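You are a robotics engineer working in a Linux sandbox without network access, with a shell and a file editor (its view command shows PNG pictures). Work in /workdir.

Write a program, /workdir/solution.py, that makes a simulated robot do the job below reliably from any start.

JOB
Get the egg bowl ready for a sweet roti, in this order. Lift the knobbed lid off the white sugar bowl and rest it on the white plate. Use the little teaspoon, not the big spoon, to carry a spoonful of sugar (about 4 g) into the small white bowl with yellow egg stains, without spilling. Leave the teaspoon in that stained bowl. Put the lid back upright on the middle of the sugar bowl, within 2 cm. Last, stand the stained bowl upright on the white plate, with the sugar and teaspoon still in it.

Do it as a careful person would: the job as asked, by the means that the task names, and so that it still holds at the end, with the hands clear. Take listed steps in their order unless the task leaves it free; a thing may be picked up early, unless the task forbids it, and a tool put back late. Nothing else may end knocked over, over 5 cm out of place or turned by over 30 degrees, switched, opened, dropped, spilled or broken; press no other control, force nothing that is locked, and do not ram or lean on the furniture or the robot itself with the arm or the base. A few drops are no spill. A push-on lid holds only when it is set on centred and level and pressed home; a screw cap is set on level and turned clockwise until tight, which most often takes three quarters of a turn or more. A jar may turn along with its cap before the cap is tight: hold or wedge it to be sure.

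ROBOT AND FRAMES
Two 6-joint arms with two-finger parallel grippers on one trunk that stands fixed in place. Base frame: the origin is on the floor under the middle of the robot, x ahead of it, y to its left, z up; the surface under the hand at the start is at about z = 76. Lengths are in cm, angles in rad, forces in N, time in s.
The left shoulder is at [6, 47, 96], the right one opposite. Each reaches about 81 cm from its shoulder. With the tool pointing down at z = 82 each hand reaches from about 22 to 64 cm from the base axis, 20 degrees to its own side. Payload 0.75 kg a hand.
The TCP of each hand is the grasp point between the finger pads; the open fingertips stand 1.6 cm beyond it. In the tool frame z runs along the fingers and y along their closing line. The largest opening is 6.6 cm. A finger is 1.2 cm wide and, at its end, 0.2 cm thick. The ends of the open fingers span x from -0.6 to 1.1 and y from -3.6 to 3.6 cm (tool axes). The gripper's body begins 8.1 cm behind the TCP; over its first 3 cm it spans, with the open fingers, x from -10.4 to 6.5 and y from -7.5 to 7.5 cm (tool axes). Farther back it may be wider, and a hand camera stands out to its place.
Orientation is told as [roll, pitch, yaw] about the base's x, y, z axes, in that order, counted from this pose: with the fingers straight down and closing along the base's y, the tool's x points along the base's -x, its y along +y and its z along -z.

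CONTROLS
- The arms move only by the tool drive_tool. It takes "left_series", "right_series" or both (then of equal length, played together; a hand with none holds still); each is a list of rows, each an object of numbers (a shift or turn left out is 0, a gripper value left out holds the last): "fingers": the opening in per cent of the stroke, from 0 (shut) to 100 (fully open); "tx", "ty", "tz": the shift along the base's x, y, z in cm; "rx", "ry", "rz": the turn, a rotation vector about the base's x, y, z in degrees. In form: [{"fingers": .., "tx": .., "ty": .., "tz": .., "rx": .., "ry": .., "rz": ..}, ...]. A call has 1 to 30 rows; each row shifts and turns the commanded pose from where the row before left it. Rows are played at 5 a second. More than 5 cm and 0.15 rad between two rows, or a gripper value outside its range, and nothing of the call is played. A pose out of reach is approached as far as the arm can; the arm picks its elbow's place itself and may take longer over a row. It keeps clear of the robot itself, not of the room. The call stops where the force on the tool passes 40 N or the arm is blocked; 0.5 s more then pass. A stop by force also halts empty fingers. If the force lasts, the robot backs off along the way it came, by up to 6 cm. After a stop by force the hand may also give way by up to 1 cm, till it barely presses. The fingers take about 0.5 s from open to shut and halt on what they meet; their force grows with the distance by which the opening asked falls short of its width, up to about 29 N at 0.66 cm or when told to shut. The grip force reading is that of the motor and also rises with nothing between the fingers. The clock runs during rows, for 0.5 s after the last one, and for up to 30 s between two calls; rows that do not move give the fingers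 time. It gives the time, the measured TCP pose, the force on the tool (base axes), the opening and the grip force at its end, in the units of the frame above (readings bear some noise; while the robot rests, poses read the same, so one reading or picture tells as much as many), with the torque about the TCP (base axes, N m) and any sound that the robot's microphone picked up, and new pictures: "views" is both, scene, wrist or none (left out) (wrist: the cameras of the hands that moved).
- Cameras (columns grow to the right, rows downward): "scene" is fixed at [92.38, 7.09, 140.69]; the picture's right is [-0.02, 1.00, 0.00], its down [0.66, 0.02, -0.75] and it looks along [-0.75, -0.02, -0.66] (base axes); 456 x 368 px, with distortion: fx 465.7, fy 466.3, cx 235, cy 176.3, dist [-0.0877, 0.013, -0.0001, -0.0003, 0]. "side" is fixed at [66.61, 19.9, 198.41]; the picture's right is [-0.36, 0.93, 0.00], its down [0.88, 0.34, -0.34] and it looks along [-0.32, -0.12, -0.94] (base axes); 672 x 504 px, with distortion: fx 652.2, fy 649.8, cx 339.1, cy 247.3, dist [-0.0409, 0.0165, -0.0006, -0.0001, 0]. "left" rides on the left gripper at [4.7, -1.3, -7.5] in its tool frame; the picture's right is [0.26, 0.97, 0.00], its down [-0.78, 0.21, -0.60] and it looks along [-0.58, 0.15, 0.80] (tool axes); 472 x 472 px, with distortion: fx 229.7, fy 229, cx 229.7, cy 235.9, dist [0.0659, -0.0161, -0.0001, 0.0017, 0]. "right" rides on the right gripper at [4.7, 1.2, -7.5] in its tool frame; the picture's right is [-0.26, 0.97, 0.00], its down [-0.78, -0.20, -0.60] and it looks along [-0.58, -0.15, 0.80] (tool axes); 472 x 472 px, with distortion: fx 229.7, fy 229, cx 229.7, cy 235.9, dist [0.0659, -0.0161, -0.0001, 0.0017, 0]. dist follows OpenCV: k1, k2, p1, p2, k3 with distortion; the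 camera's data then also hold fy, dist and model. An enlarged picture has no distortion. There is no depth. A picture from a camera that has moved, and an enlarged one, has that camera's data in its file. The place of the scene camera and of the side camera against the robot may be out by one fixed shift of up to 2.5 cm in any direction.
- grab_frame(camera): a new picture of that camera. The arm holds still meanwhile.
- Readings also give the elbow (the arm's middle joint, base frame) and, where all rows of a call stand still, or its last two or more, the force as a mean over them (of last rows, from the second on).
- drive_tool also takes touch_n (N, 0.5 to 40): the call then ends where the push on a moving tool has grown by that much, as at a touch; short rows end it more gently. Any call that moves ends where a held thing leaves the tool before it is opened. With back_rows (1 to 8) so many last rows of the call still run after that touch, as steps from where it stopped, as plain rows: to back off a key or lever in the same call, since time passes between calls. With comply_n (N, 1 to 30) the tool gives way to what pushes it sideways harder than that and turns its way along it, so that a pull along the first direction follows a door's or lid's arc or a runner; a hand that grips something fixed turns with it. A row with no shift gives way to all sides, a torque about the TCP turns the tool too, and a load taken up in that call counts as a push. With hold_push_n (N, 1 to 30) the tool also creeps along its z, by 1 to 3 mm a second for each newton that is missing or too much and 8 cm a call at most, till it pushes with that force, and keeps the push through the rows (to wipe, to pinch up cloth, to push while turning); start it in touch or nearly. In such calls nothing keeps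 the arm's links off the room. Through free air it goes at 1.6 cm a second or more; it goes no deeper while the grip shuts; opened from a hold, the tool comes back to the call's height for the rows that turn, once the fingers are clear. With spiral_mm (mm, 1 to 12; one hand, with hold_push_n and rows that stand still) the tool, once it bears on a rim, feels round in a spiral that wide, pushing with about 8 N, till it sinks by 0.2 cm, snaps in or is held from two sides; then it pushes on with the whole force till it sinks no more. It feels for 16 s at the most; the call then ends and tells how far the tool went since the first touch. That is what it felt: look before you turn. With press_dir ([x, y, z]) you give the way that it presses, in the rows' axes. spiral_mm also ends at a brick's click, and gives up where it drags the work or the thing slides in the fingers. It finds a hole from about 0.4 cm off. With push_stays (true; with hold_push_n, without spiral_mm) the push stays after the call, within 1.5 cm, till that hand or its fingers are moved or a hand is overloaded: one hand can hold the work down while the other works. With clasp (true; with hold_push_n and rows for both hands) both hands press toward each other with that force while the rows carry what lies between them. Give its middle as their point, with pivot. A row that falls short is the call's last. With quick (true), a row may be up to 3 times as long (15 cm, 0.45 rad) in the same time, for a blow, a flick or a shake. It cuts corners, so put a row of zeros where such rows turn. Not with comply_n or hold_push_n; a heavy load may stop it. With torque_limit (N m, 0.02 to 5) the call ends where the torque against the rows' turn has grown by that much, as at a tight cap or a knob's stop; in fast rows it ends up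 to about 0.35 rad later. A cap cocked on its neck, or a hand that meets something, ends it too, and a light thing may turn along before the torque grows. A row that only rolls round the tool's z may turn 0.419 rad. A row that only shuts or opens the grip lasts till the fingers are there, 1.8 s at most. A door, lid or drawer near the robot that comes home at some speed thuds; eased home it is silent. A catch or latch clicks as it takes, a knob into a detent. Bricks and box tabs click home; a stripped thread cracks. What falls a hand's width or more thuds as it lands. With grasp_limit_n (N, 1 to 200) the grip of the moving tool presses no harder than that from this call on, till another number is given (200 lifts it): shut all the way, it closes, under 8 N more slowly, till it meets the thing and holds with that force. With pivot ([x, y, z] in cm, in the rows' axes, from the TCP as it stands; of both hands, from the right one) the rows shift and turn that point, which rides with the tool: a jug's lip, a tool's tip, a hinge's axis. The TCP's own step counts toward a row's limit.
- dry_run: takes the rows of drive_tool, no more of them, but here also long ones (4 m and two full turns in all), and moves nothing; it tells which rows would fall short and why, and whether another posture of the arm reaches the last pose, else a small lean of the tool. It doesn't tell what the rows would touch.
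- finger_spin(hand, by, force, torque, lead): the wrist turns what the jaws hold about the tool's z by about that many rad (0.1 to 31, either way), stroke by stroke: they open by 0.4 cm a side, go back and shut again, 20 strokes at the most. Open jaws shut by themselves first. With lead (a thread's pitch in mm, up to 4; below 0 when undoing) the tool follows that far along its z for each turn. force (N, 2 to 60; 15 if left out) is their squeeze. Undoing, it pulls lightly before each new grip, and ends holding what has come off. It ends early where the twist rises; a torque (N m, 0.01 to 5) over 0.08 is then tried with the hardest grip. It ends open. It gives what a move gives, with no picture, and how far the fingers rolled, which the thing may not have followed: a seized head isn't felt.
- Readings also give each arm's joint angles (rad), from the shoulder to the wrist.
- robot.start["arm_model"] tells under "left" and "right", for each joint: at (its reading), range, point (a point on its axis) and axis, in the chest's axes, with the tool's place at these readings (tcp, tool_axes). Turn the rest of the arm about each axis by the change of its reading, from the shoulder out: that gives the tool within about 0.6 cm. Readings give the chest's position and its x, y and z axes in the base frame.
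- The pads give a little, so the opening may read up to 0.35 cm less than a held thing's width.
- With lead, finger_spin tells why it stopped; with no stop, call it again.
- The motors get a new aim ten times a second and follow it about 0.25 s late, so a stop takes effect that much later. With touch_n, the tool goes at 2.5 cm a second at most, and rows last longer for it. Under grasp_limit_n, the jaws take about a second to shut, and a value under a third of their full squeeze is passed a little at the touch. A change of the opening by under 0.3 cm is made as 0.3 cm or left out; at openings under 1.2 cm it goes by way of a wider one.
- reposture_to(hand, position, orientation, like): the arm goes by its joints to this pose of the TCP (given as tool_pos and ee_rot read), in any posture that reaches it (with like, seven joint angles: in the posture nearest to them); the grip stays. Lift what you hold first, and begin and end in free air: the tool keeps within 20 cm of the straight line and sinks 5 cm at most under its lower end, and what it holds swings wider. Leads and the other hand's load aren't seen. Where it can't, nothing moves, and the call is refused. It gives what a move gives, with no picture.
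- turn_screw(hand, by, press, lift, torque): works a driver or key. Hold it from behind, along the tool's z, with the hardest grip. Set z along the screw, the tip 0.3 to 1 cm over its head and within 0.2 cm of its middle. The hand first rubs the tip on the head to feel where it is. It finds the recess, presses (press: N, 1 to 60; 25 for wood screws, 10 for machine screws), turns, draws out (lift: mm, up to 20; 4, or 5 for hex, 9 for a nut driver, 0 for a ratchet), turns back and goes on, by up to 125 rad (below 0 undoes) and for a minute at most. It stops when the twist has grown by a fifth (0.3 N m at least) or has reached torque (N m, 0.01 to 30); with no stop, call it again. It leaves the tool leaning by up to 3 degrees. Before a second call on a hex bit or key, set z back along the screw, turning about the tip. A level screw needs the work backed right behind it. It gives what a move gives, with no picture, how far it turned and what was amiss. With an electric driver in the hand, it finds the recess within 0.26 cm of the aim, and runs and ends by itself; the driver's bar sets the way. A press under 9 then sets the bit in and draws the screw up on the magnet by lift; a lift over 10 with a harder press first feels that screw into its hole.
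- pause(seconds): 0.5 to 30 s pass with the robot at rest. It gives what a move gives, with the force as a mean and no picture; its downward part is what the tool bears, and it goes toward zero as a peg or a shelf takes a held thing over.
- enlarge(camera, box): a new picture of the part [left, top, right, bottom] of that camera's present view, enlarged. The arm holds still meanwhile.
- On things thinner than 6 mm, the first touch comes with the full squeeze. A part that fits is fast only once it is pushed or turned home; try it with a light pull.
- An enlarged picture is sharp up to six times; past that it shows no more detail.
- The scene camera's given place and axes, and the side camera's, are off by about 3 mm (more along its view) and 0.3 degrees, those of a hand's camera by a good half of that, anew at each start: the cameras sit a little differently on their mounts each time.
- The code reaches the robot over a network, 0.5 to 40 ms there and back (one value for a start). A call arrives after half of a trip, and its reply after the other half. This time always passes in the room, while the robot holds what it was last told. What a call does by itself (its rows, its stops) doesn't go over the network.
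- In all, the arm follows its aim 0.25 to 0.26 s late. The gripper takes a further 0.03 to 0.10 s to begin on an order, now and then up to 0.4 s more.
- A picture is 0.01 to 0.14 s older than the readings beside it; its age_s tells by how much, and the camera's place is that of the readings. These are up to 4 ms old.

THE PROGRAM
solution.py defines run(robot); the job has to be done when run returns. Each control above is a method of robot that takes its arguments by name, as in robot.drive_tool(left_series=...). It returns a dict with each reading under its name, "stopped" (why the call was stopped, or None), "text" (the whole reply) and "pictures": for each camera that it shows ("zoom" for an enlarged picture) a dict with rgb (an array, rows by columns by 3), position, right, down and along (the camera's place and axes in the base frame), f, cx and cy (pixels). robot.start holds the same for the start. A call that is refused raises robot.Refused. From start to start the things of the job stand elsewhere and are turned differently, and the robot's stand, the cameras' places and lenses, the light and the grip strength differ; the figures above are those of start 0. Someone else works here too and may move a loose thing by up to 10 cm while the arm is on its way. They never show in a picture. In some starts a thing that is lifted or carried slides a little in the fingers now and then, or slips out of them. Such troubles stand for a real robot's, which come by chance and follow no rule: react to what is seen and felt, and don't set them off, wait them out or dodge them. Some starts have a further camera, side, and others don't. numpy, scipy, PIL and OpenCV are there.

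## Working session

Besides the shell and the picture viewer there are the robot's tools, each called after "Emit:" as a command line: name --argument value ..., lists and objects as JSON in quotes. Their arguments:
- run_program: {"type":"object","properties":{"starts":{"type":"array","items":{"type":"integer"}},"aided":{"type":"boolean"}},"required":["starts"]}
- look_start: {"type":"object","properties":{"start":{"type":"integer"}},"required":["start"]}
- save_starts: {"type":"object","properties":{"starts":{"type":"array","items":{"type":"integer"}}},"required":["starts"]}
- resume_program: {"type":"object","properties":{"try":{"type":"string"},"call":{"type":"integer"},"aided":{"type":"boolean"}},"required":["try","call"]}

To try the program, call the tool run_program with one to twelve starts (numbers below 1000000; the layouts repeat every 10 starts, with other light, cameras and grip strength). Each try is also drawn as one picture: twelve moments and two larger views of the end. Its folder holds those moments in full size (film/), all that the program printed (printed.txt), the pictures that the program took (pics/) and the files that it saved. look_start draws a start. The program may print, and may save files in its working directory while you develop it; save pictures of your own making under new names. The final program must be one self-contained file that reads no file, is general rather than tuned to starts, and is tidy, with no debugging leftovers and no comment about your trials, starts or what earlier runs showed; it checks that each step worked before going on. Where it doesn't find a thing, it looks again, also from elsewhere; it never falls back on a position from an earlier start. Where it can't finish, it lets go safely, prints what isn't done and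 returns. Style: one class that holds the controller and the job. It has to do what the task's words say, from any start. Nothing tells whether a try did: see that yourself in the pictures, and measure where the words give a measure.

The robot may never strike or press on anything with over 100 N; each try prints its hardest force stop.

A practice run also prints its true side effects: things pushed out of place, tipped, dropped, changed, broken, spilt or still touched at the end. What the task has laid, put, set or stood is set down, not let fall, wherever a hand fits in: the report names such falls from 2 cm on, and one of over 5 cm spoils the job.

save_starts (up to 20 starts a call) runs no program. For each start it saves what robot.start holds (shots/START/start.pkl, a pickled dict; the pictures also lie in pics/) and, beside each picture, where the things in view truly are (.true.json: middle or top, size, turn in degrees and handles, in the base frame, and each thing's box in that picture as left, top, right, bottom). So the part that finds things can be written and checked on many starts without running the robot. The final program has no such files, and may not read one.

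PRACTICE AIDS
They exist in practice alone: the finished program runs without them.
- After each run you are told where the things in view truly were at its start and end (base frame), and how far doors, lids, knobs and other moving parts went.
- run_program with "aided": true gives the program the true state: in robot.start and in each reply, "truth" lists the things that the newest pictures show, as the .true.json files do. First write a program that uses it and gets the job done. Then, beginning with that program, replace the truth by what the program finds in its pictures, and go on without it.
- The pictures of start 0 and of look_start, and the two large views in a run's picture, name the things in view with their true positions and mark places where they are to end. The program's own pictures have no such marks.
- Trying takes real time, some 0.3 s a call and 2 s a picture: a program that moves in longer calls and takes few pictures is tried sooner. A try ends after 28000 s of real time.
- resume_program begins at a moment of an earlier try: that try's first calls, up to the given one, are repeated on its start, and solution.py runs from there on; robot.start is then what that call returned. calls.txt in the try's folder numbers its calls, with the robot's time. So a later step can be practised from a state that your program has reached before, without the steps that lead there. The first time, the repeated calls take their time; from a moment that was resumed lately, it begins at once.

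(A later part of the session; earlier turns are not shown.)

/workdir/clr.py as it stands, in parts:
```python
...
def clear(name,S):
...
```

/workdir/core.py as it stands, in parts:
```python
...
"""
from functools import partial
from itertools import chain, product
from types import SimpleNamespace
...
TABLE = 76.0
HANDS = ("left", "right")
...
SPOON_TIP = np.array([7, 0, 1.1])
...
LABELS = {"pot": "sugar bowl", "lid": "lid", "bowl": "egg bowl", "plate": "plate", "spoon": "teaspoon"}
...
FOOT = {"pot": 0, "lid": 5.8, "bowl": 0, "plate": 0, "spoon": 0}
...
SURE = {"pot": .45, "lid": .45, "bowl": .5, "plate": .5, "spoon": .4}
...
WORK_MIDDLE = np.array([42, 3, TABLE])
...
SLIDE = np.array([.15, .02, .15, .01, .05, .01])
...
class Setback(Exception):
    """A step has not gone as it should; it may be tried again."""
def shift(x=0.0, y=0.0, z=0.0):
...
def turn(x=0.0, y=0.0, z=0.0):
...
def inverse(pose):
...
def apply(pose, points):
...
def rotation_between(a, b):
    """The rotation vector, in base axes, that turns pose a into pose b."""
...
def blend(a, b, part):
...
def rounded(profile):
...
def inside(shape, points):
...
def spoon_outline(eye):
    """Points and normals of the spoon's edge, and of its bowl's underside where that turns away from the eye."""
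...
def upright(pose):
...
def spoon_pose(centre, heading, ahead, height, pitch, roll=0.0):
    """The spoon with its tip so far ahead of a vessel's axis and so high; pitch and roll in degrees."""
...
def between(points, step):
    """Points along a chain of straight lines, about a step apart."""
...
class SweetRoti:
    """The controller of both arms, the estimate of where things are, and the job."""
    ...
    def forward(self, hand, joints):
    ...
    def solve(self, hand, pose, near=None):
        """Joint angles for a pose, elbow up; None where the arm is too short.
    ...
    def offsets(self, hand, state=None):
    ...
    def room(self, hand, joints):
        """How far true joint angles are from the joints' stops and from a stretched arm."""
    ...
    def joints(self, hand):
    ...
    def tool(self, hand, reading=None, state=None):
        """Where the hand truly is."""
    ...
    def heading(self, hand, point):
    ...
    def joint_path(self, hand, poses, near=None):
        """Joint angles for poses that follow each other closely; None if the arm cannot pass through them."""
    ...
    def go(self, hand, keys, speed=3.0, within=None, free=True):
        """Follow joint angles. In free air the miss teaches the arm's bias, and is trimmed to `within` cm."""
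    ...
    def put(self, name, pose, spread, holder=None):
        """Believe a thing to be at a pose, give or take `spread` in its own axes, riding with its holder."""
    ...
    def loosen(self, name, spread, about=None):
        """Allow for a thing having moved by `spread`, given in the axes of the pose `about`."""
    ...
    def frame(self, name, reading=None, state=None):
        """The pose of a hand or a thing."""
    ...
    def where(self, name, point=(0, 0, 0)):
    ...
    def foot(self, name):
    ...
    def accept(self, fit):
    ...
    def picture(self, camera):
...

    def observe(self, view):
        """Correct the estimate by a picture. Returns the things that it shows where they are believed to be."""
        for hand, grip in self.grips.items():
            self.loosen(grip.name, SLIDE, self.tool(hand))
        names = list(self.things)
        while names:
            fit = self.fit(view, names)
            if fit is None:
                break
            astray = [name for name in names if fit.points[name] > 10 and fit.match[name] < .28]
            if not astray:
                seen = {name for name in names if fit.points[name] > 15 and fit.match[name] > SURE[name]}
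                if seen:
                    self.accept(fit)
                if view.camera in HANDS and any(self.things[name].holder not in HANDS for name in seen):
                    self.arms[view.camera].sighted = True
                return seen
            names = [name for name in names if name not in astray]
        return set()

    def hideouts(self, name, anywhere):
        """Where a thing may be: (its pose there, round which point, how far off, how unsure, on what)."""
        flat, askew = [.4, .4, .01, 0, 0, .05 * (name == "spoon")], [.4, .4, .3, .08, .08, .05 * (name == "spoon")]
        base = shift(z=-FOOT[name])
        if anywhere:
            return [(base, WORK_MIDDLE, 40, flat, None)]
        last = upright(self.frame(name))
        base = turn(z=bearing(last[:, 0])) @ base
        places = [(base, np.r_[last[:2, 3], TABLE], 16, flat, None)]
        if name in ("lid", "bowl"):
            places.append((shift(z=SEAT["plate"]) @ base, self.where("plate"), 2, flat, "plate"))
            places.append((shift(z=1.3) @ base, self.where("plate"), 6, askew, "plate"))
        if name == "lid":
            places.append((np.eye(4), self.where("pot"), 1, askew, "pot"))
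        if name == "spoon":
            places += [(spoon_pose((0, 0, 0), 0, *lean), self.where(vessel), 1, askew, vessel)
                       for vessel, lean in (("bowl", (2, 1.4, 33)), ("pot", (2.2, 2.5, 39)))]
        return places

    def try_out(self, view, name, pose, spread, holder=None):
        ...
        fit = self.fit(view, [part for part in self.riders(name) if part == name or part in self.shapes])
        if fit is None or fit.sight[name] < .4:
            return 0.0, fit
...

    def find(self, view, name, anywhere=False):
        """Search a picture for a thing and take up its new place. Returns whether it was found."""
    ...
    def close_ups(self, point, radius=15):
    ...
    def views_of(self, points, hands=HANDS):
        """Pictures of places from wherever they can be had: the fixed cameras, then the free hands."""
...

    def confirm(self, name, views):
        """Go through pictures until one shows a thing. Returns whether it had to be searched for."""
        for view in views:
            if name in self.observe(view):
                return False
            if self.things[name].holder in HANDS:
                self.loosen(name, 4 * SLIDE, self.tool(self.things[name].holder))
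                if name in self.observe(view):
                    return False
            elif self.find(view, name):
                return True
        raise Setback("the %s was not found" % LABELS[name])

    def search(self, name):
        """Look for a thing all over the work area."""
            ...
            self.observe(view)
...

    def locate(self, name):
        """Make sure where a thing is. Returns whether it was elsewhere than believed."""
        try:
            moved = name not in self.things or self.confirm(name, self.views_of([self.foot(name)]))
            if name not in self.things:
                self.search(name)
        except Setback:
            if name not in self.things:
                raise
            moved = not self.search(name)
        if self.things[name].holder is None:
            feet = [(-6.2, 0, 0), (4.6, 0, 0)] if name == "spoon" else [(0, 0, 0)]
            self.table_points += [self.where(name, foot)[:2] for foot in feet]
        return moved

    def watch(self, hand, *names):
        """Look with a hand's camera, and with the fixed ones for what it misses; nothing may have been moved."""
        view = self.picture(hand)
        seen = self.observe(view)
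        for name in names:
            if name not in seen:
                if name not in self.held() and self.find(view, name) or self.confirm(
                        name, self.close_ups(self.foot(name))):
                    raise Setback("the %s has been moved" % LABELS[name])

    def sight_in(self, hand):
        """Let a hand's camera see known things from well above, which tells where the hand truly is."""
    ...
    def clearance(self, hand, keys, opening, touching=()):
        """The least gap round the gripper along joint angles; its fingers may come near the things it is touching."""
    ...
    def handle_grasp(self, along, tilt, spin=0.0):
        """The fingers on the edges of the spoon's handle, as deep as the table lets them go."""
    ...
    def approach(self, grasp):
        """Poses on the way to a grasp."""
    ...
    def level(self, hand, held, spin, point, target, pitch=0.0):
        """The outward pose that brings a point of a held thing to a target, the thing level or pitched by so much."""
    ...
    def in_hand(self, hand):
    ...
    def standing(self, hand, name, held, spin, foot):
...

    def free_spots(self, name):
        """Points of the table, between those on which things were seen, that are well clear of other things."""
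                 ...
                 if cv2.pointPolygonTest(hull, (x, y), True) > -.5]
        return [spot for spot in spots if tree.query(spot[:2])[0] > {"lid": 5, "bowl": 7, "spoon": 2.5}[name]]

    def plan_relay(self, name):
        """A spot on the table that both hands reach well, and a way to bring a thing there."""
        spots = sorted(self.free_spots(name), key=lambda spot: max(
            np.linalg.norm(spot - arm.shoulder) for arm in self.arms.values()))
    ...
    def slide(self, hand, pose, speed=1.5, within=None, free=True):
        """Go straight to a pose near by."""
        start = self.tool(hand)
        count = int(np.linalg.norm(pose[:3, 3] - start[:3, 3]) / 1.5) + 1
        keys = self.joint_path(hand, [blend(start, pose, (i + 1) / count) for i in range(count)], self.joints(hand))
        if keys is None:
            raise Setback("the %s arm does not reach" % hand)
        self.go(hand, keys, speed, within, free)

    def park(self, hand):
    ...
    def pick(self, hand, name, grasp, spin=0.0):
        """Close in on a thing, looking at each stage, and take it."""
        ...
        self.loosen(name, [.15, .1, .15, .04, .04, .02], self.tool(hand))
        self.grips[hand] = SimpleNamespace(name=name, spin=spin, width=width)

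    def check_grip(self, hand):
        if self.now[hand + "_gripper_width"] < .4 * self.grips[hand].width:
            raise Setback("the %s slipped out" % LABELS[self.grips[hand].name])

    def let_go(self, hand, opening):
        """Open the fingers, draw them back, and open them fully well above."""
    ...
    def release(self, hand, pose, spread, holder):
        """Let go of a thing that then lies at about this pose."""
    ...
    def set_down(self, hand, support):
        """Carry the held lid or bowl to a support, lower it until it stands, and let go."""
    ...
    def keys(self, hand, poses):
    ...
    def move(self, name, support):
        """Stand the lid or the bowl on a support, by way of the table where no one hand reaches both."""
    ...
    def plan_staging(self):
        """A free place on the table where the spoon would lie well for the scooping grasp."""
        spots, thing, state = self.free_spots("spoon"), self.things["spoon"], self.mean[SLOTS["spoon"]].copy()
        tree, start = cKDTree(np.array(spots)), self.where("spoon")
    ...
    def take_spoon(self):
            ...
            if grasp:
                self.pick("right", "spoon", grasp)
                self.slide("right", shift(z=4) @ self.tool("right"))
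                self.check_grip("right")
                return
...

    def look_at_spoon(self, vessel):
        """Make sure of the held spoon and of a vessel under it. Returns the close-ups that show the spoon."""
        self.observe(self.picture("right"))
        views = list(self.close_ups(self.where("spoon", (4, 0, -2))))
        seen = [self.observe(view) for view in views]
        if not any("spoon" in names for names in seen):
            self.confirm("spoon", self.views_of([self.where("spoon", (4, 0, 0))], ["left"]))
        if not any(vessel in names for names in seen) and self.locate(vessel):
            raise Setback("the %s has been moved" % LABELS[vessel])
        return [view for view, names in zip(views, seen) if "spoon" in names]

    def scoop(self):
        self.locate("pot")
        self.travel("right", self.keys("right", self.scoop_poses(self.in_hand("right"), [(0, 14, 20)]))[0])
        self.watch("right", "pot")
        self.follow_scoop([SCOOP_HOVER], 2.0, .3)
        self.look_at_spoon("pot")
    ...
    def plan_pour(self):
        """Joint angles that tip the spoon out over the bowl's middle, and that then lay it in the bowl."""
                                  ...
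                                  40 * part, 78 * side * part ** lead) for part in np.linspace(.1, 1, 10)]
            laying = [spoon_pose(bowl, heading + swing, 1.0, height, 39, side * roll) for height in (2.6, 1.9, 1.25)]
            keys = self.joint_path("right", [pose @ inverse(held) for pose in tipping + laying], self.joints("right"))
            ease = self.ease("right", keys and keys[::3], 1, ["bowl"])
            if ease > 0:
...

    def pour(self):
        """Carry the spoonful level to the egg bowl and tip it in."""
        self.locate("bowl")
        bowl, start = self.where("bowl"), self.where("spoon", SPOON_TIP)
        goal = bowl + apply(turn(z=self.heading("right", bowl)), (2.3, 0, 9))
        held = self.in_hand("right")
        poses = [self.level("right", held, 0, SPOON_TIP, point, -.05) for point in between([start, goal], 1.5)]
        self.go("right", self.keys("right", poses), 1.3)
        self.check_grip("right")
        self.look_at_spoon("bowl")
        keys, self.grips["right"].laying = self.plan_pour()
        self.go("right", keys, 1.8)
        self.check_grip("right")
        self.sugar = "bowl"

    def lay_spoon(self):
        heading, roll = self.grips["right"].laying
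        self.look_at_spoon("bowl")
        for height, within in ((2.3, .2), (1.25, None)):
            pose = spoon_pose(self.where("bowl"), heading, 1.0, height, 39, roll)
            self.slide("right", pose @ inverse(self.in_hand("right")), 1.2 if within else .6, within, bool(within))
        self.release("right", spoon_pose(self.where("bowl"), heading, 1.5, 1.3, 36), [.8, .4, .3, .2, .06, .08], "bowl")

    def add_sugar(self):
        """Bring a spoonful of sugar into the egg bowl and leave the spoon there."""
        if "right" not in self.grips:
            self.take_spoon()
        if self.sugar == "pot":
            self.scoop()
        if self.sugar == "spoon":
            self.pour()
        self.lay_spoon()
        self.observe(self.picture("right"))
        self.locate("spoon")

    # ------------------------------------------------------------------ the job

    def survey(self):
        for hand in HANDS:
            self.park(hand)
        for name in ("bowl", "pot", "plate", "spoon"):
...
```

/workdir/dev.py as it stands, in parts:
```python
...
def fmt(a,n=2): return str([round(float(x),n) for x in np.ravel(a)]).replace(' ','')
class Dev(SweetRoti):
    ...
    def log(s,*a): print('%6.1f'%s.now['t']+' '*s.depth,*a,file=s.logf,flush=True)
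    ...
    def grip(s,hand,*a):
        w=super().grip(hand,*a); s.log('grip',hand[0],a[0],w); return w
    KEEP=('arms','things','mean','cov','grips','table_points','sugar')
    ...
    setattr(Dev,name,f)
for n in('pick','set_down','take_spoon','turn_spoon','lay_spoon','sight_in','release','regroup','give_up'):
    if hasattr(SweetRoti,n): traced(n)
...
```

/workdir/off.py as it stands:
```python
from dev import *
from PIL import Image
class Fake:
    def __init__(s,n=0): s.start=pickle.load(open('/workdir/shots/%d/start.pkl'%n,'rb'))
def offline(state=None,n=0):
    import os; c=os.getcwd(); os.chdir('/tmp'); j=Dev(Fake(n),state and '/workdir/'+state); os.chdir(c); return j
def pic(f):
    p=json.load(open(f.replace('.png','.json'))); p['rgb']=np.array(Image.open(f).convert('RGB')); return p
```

View /workdir/pics/a.png

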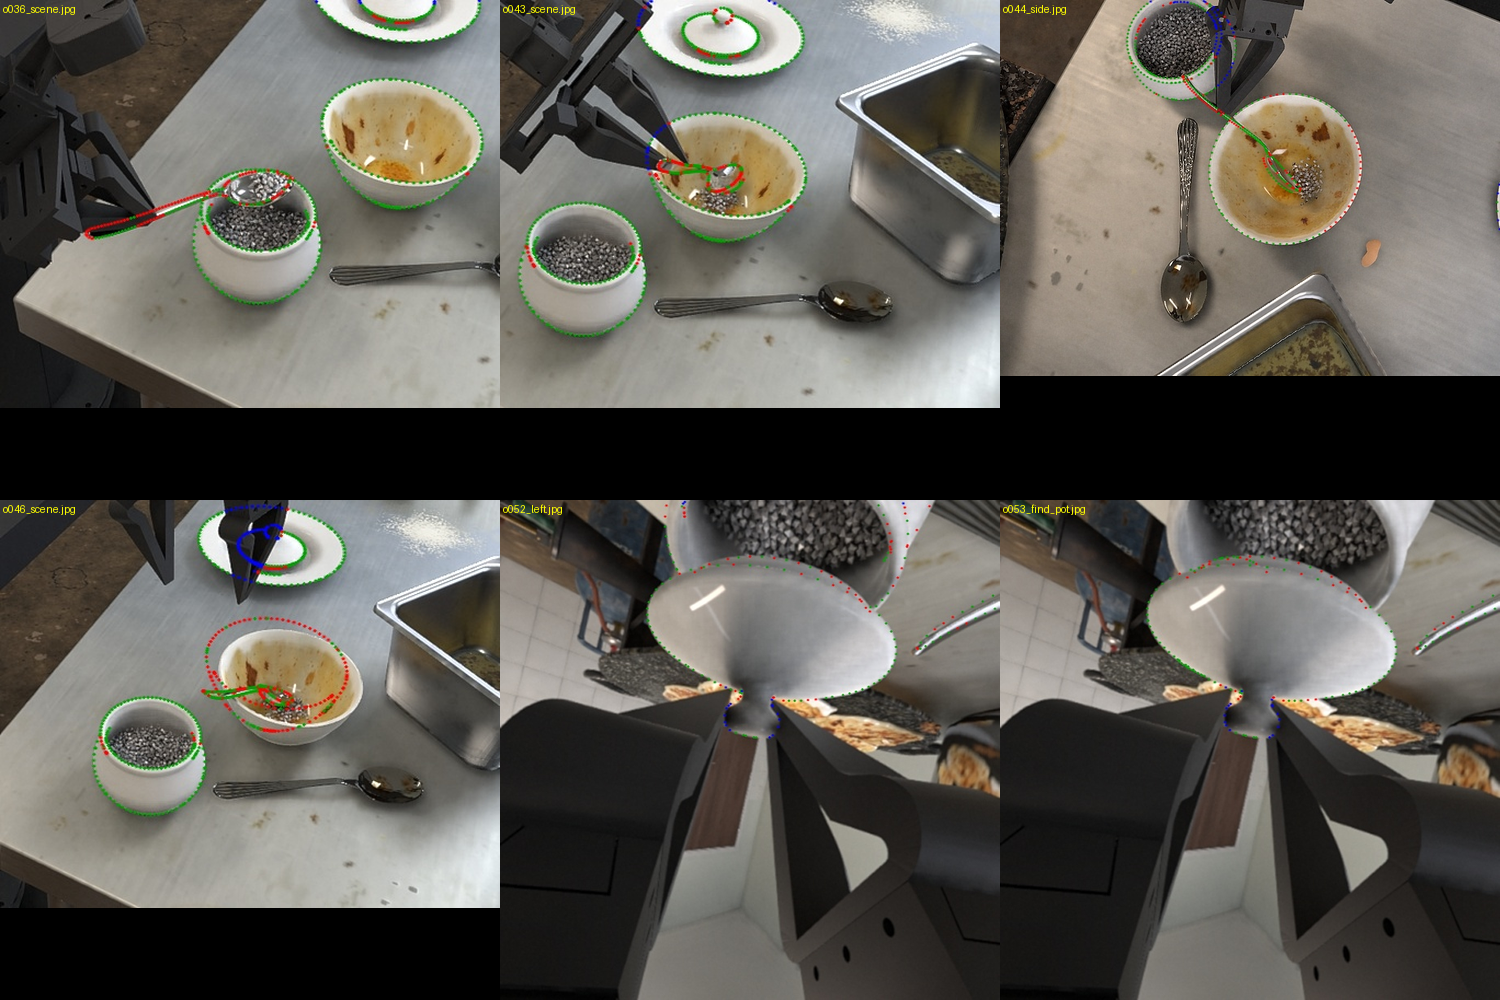

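```bash
cd /workdir && cat > t6.py <<'EOF'
from off import *
j=offline('runs/017_start6/state_04pour.pkl',6)
j.now=dict(j.now); 
# rebuild the posture at the pour hover from the stored command
q=j.arms['right'].command; j.now['right_joint angles']=np.insert(q,2,0).tolist()
held=j.in_hand('right'); bowl=j.where('bowl')
goal=bowl+apply(turn(z=j.heading('right',bowl)),(2.3,0,9)); q=j.keys('right',[j.level('right',held,0,SPOON_TIP,goal,-.05)])[0]
j.now['right_joint angles']=np.insert(q-j.offsets('right'),2,0).tolist()
keys,(hd,roll)=j.plan_pour(); print('heading',np.degrees(hd),np.degrees(j.heading('right',bowl)),roll); print(np.round(np.array(keys)[[0,3,6,9]],2))
a=keys[-1]; b=j.solve('right',spoon_pose(bowl,hd,1,2.3,39,roll)@inverse(held),a); print(np.round(b,2))
for p in np.linspace(0,1,6): print(fmt(apply(j.forward('right',a+p*(b-a))@held,SPOON_TIP)-bowl,1),end=' ')
sec=rounded(PROFILES['bowl']); sec=between(sec,.03); tree=cKDTree(sec)
def gap(P):
    rz=np.c_[np.hypot(P[:,0],P[:,1]),P[:,2]]; return (tree.query(rz)[0]*np.where(inside(j.shapes['bowl'],P),-1,1)).min()
edge=spoon_outline(np.array([0,0,100.]))[0]; th,ph=np.meshgrid(np.linspace(0,6.28,30),np.linspace(0,1.57,10))
under=np.c_[(4.62+2.25*np.cos(th)*np.sin(ph)).ravel(),(1.38*np.sin(th)*np.sin(ph)).ravel(),(.92-.9*np.cos(ph)).ravel()]
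head=np.vstack([edge[edge[:,0]>2.3],under]); handle=edge[edge[:,0]<2.3]-[0,0,.08]
print('\nheld',fmt(inverse(held)[:3,3]))
for roll in(0,15,35):
 for ahead,pitch in((1,39),(1,45),(1,50),(0,43),(0,48),(0,53),(-.7,48),(-.7,54)):
    h=next(h for h in np.arange(.5,3,.02) if gap(apply(spoon_pose((0,0,0),0,ahead,h,pitch,roll),head))>0); P=spoon_pose((0,0,0),0,ahead,h,pitch,roll); T=P@inverse(held)
    F=lambda w:np.array([(x,s*(w/2+y),z) for s in(-1,1) for z,xs,t in((1.55,(-.23,.8),.35),(0,(-.5,1.1),.8),(-1.5,(-.8,1.4),1.3)) for x in xs for y in(0,t)])
    print('roll',roll,'ahead',ahead,'pitch',pitch,'h %.2f handle %.2f fingers %.2f open %.2f'%(h,gap(apply(P,handle)),gap(apply(T,F(.67))),gap(apply(T,F(2)))))
EOF
python t6.py
```

```text
heading 66.25373298861162 46.20021015903281 -35.0
[[ 0.82  0.49  1.71 -0.09  0.35  0.06]
 [ 0.87  0.58  1.52 -0.31  0.68  0.1 ]
 [ 0.97  0.67  1.4  -0.69  0.91  0.  ]
 [ 1.04  0.67  1.64 -1.48  0.83  0.03]]
[ 0.93  0.73  1.24 -0.54  1.04 -0.39]
[0.7,1.6,3.0] [1.9,0.3,3.0] [2.4,-0.6,2.8] [2.3,-0.8,2.4] [1.6,-0.3,2.2] [0.4,0.9,2.3] 
held [-3.16,0.01,1.73]
roll 0 ahead 1 pitch 39 h 1.12 handle 0.01 fingers 0.50 open 0.54
roll 0 ahead 1 pitch 45 h 1.06 handle 0.84 fingers 1.02 open 1.00
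roll 0 ahead 1 pitch 50 h 1.02 handle 1.54 fingers 1.67 open 1.61
roll 0 ahead 0 pitch 43 h 1.08 handle 0.05 fingers 1.25 open 1.29
roll 0 ahead 0 pitch 48 h 1.04 handle 0.68 fingers 1.42 open 1.44
roll 0 ahead 0 pitch 53 h 1.00 handle 1.32 fingers 1.83 open 1.82
roll 0 ahead -0.7 pitch 48 h 1.04 handle 0.26 fingers 1.76 open 1.80
roll 0 ahead -0.7 pitch 54 h 0.98 handle 0.96 fingers 1.97 open 1.99
roll 15 ahead 1 pitch 39 h 1.14 handle 0.03 fingers 0.50 open 0.54
roll 15 ahead 1 pitch 45 h 1.08 handle 0.80 fingers 0.93 open 0.83
roll 15 ahead 1 pitch 50 h 1.02 handle 1.49 fingers 1.55 open 1.38
roll 15 ahead 0 pitch 43 h 1.10 handle 0.02 fingers 1.26 open 1.31
roll 15 ahead 0 pitch 48 h 1.04 handle 0.62 fingers 1.37 open 1.36
roll 15 ahead 0 pitch 53 h 0.98 handle 1.24 fingers 1.72 open 1.64
roll 15 ahead -0.7 pitch 48 h 1.04 handle 0.20 fingers 1.75 open 1.79
roll 15 ahead -0.7 pitch 54 h 0.98 handle 0.90 fingers 1.92 open 1.91
roll 35 ahead 1 pitch 39 h 1.18 handle 0.02 fingers 0.52 open 0.60
roll 35 ahead 1 pitch 45 h 1.08 handle 0.76 fingers 0.82 open 0.64
roll 35 ahead 1 pitch 50 h 1.02 handle 1.46 fingers 1.42 open 1.11
roll 35 ahead 0 pitch 43 h 1.12 handle 0.02 fingers 1.27 open 1.35
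roll 35 ahead 0 pitch 48 h 1.06 handle 0.59 fingers 1.34 open 1.32
roll 35 ahead 0 pitch 53 h 1.00 handle 1.22 fingers 1.66 open 1.50
roll 35 ahead -0.7 pitch 48 h 1.06 handle 0.16 fingers 1.77 open 1.81
roll 35 ahead -0.7 pitch 54 h 1.00 handle 0.87 fingers 1.89 open 1.85
```

```bash
cd /workdir && cp core.py core_v2.py && python - <<'EOF'
s=open('core.py').read()
def rep(a,b,n=1):
    global s
    assert s.count(a)>=1,a
    s=s.replace(a,b)
def block(a,b,new):
    global s
    i=s.index(a); k=s.index(b,i) if b else len(s)
    s=s[:i]+new+s[k:]
# observe keeps what it misses
block("    def observe(self, view):","    def hideouts(self",'''    def observe(self, view):
        """Correct the estimate by a picture. Returns the things that it shows where they are believed to be.

        Those that it should show plainly, and does not, are noted as the view's `missing`.
        """
        for hand, grip in self.grips.items():
            self.loosen(grip.name, SLIDE, self.tool(hand))
        names, view.missing = list(self.things), set()
        while names:
            fit = self.fit(view, names)
            if fit is None:
                break
            astray = [name for name in names if fit.points[name] > 10 and fit.match[name] < .28]
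            if not astray:
                seen = {name for name in names if fit.points[name] > 15 and fit.match[name] > SURE[name]}
                if seen:
                    self.accept(fit)
                if view.camera in HANDS and any(self.things[name].holder not in HANDS for name in seen):
                    self.arms[view.camera].sighted = True
                return seen
            view.missing |= {name for name in astray if fit.points[name] > 35}
            names = [name for name in names if name not in astray]
        return set()

''')
rep("if fit is None or fit.sight[name] < .4:","if fit is None or fit.sight[name] < .4 or fit.points[name] < 30:")
block("    def confirm(self","    def search(self",'''    def confirm(self, name, views):
        """Go through pictures until one shows a thing, in its place or elsewhere. Returns whether one did."""
        for view in views:
            if name in self.observe(view):
                return True
            if name in self.held():
                self.loosen(name, 4 * SLIDE, self.tool(self.things[name].holder))
                if name in self.observe(view):
                    return True
            elif self.find(view, name):
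                return True
        return False

''')
block("    def locate(self","    def sight_in(self",'''    def locate(self, name):
        """Make sure where a thing is."""
        if name not in self.things or not self.confirm(name, self.views_of([self.foot(name)])):
            self.search(name)
        if self.things[name].holder is None:
            feet = [(-6.2, 0, 0), (4.6, 0, 0)] if name == "spoon" else [(0, 0, 0)]
            self.table_points += [self.where(name, foot)[:2] for foot in feet]

    def review(self, view, *needed):
        """Take in a picture, and look closer at what it misses. Returns the things that turn out to have been moved."""
        seen, moved = self.observe(view), []
        missing = view.missing - self.held()
        for name in [name for name in self.things if name in missing or name in needed and name not in seen]:
            before = self.foot(name)
            found = self.confirm(name, chain(self.close_ups(before, 17), [view]))
            if np.linalg.norm(self.foot(name) - before) > 1 or (not found and name in missing and name in needed):
                moved.append(name)
        return moved

    def watch(self, hand, *needed):
        """Look with a hand's camera; nothing may have been moved since the way was planned."""
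        for name in self.review(self.picture(hand), *needed):
            raise Setback("the %s is not where it was" % LABELS[name])

''')
rep('''        count = int(np.linalg.norm(pose[:3, 3] - start[:3, 3]) / 1.5) + 1
        keys = self.joint_path(hand, [blend(start, pose, (i + 1) / count) for i in range(count)], self.joints(hand))
        if keys is None:
            raise Setback("the %s arm does not reach" % hand)
        self.go(hand, keys, speed, within, free)
''','''        count = int(max(np.linalg.norm((pose - start)[:3, 3]) / 1.5, np.linalg.norm(rotation_between(start, pose)) / .1))
        poses = [blend(start, pose, part) for part in np.linspace(0, 1, count + 2)[1:]]
        self.go(hand, self.keys(hand, poses), speed, within, free)
''')
rep('''    def check_grip(self, hand):
        if self.now[hand + "_gripper_width"] < .4 * self.grips[hand].width:
''','''    def holds(self, hand):
        return self.now[hand + "_gripper_width"] > .4 * self.grips[hand].width

    def check_grip(self, hand):
        if not self.holds(hand):
''')
rep("self.grips[hand] = SimpleNamespace(name=name, spin=spin, width=width)","self.grips[hand] = SimpleNamespace(name=name, spin=spin, width=width, for_scooping=False)")
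rep('''                self.pick("right", "spoon", grasp)
''','''                self.pick("right", "spoon", grasp)
                self.grips["right"].for_scooping = True
''')
block("    def look_at_spoon(self","    def scoop(self",'''    def look_at_spoon(self, vessel):
        """Make sure of the held spoon and of a vessel under it. Returns the close-ups that show the spoon."""
        before = self.foot(vessel)
        self.observe(self.picture("right"))
        views = list(self.close_ups(self.where("spoon", (4, 0, -2))))
        seen = [self.observe(view) for view in views]
        if not any("spoon" in names for names in seen) and not self.confirm(
                "spoon", chain(views, self.views_of([self.where("spoon", (4, 0, 0))], ["left"]))):
            raise Setback("the teaspoon is not seen in the fingers")
        if not any(vessel in names for names in seen):
            self.locate(vessel)
        if np.linalg.norm(self.foot(vessel) - before) > 1:
            raise Setback("the %s is not where it was" % LABELS[vessel])
        return [view for view, names in zip(views, seen) if "spoon" in names]

''')
rep('''laying = [spoon_pose(bowl, heading + swing, 1.0, height, 39, side * roll) for height in (2.6, 1.9, 1.25)]''',
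'''laying = [spoon_pose(bowl, heading + swing, .7, height, 44, side * roll) for height in (2.4, 1.3)]''')
rep("keys and keys[::3], 1,","keys and keys[2::3], 1,")
block("    def pour(self):",None,'''    def pour(self):
        """Carry the spoon level to the egg bowl, tip it out there, and lay it in."""
        self.locate("bowl")
        tip = self.where("spoon", SPOON_TIP)
        start, held = np.r_[tip[:2], TABLE + 9], self.in_hand("right")
        if tip[2] < start[2] - 1:
            self.slide("right", shift(*start - tip) @ self.tool("right"))
            self.slide("right", self.level("right", held, 0, SPOON_TIP, start))
        goal = self.where("bowl") + apply(turn(z=self.heading("right", self.where("bowl"))), (2.3, 0, 9))
        poses = [self.level("right", held, 0, SPOON_TIP, point, -.05) for point in between([start, goal], 1.5)]
        self.go("right", self.keys("right", poses), 1.3)
        self.check_grip("right")
        self.look_at_spoon("bowl")
        keys, laying = self.plan_pour()
        self.sugar = "bowl"
        self.go("right", keys, 1.8)
        self.check_grip("right")
        self.lay_spoon(*laying)

    def lay_spoon(self, heading, roll):
        self.look_at_spoon("bowl")
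        for height, speed, within in ((2.3, 2, .2), (1.3, .6, None)):
            pose = spoon_pose(self.where("bowl"), heading, .7, height, 44, roll)
            self.slide("right", pose @ inverse(self.in_hand("right")), speed, within, free=bool(within))
        self.release("right", spoon_pose(self.where("bowl"), heading, 1.4, 1.3, 37), [.8, .4, .3, .2, .06, .08], "bowl")

    def add_sugar(self):
        """Bring a spoonful of sugar into the egg bowl and leave the spoon there."""
        for _ in range(3):
            if "right" not in self.grips:
                self.locate("spoon")
                if self.sugar != "pot" and self.things["spoon"].holder == "bowl":
                    return
                if self.sugar == "spoon":
                    self.sugar = "pot"
                self.take_spoon()
            if self.sugar == "pot":
                self.scoop()
            self.pour()
            self.observe(self.picture("right"))
        raise Setback("the teaspoon does not stay in the egg bowl")

    # ------------------------------------------------------------------ the job

    def survey(self):
        for hand in HANDS:
            self.park(hand)
        for name in ("bowl", "pot", "plate", "spoon"):
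            self.locate(name)

    def look_round(self):
        for view in islice(self.close_ups(WORK_MIDDLE, 30), 1):
            self.review(view)

    def put_aside(self, hand):
        """Set a held thing down on the nearest free spot of the table."""
        name = self.grips[hand].name
        for spot in sorted(self.free_spots(name, 7), key=lambda spot: np.linalg.norm(spot - self.foot(name))):
            if self.joint_path(hand, [self.standing(hand, name, self.in_hand(hand), self.grips[hand].spin, spot)]):
                return self.set_down(hand, spot)
        raise Setback("there is no room for the %s" % LABELS[name])

    def regroup(self):
        """Take stock after a setback: note what has slipped out and look for it, and get the free hands clear."""
        self.now = self.robot.pause(seconds=1)
        lost = [self.grips.pop(hand).name for hand in list(self.grips) if not self.holds(hand)]
        for name in lost:
            pose = upright(self.frame(name))
            pose[2, 3] = TABLE - FOOT[name]
            self.put(name, pose, [.5, .5, .01, 0, 0, .05])
        for hand in HANDS:
            if hand not in self.grips:
                if self.tool(hand)[2, 3] < TABLE + 13:
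                    self.let_go(hand, max(self.now[hand + "_gripper_width"], 2))
                self.grip(hand, 6.6, 1)
                self.park(hand)
            elif self.grips[hand].name == "spoon" and not self.grips[hand].for_scooping:
                self.put_aside(hand)
        for name in lost:
            self.locate(name)

    def attempt(self, step):
        """Do a step, taking stock and trying again after a setback. Returns what stood in its way, if anything."""
        trouble = None
        for _ in range(6):
            try:
                if trouble:
                    self.regroup()
                if self.things:
                    self.look_round()
                return step()
            except (Setback, self.robot.Refused) as setback:
                trouble = str(setback) or "a call was refused"
                print("Setback: %s." % trouble)
        return trouble

    def lower_and_open(self, hand):
        """Bring what a hand holds straight down until it touches, and let go."""
        drop = max(self.foot(self.grips[hand].name)[2] - TABLE, .5)
        self.arms[hand].command = None
        self.now = self.robot.drive_tool(touch_n=8, **{hand + "_series": [{"tz": -drop / 30}] * 30})
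        self.let_go(hand, self.grips.pop(hand).width + 1.3)

    def clear_hands(self):
        for hand in HANDS:
            for way in (self.put_aside, self.lower_and_open):
                with suppress(Setback, self.robot.Refused):
                    if hand in self.grips:
                        way(hand)
            with suppress(Setback, self.robot.Refused):
                self.park(hand)

    def check_result(self):
        for hand in HANDS:
            self.park(hand)
        for name in self.things:
            self.locate(name)
        self.move("lid", "pot")
        self.move("bowl", "plate")
        if self.things["spoon"].holder != "bowl":
            raise Setback("the teaspoon is not in the egg bowl")

    def run(self):
        steps = [("find the things", self.survey),
                 ("rest the lid on the plate", partial(self.move, "lid", "plate")),
                 ("carry a spoonful of sugar into the egg bowl and leave the teaspoon there", self.add_sugar),
                 ("put the lid back on the sugar bowl", partial(self.move, "lid", "pot")),
                 ("stand the egg bowl on the plate", partial(self.move, "bowl", "plate")),
                 ("make sure that everything is in its place", self.check_result)]
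        for index, (_, step) in enumerate(steps):
            trouble = self.attempt(step)
            if trouble:
                print("Stopped because %s. Not done: %s." % (trouble, "; ".join(text for text, _ in steps[index:])))
                break
        else:
            print("Done.")
        self.clear_hands()


def run(robot):
    SweetRoti(robot).run()
''')
rep("from itertools import chain, product","from itertools import chain, islice, product")
rep("from functools import partial","from contextlib import suppress\nfrom functools import partial")
rep("def free_spots(self, name):","def free_spots(self, name, radius):")
rep('''> {"lid": 5, "bowl": 7, "spoon": 2.5}[name]]''','''> radius]''')
rep("sorted(self.free_spots(name), key","sorted(self.free_spots(name, {\"lid\": 5, \"bowl\": 7}[name]), key")
rep('self.free_spots("spoon")','self.free_spots("spoon", 2.5)')
open('core.py','w').write(s)
d=open('dev.py').read()
d=d.replace("'release','regroup','give_up'","'regroup','put_aside','lower_and_open','check_result'").replace("s.log('grip',hand[0],a[0],w)","s.log('grip',hand[0],round(a[0],1),w)")
open('dev.py','w').write(d)
EOF
cat > t7.py <<'EOF'
from off import *
j=offline('runs/017_start6/state_02add_sugar.pkl',6)
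for tilt in (36,42,48):
    g=j.handle_grasp(-2.8,np.radians(tilt)); keys=j.joint_path('right',j.approach(g))
    print(tilt,keys and [round(j.room('right',q),2) for q in keys],keys and [round(j.clearance('right',[q],2.6,['spoon']),2) for q in keys], keys and np.round(keys[-1],2))
EOF
python t7.py
```

```text
36 [np.float64(0.89), np.float64(0.74), np.float64(0.66), np.float64(0.62)] [5.0, np.float64(0.89), np.float64(0.09), np.float64(-0.1)] [ 0.89  0.61  1.86  1.19  0.38 -1.7 ]
42 [np.float64(0.9), np.float64(0.73), np.float64(0.65), np.float64(0.61)] [np.float64(4.84), np.float64(0.46), np.float64(-0.12), np.float64(-0.33)] [ 0.86  0.61  1.92  1.59  0.42 -2.11]
48 [np.float64(0.89), np.float64(0.68), np.float64(0.63), np.float64(0.59)] [np.float64(4.14), np.float64(0.28), np.float64(-0.33), np.float64(-0.48)] [ 0.83  0.63  1.97  1.88  0.51 -2.42]
```

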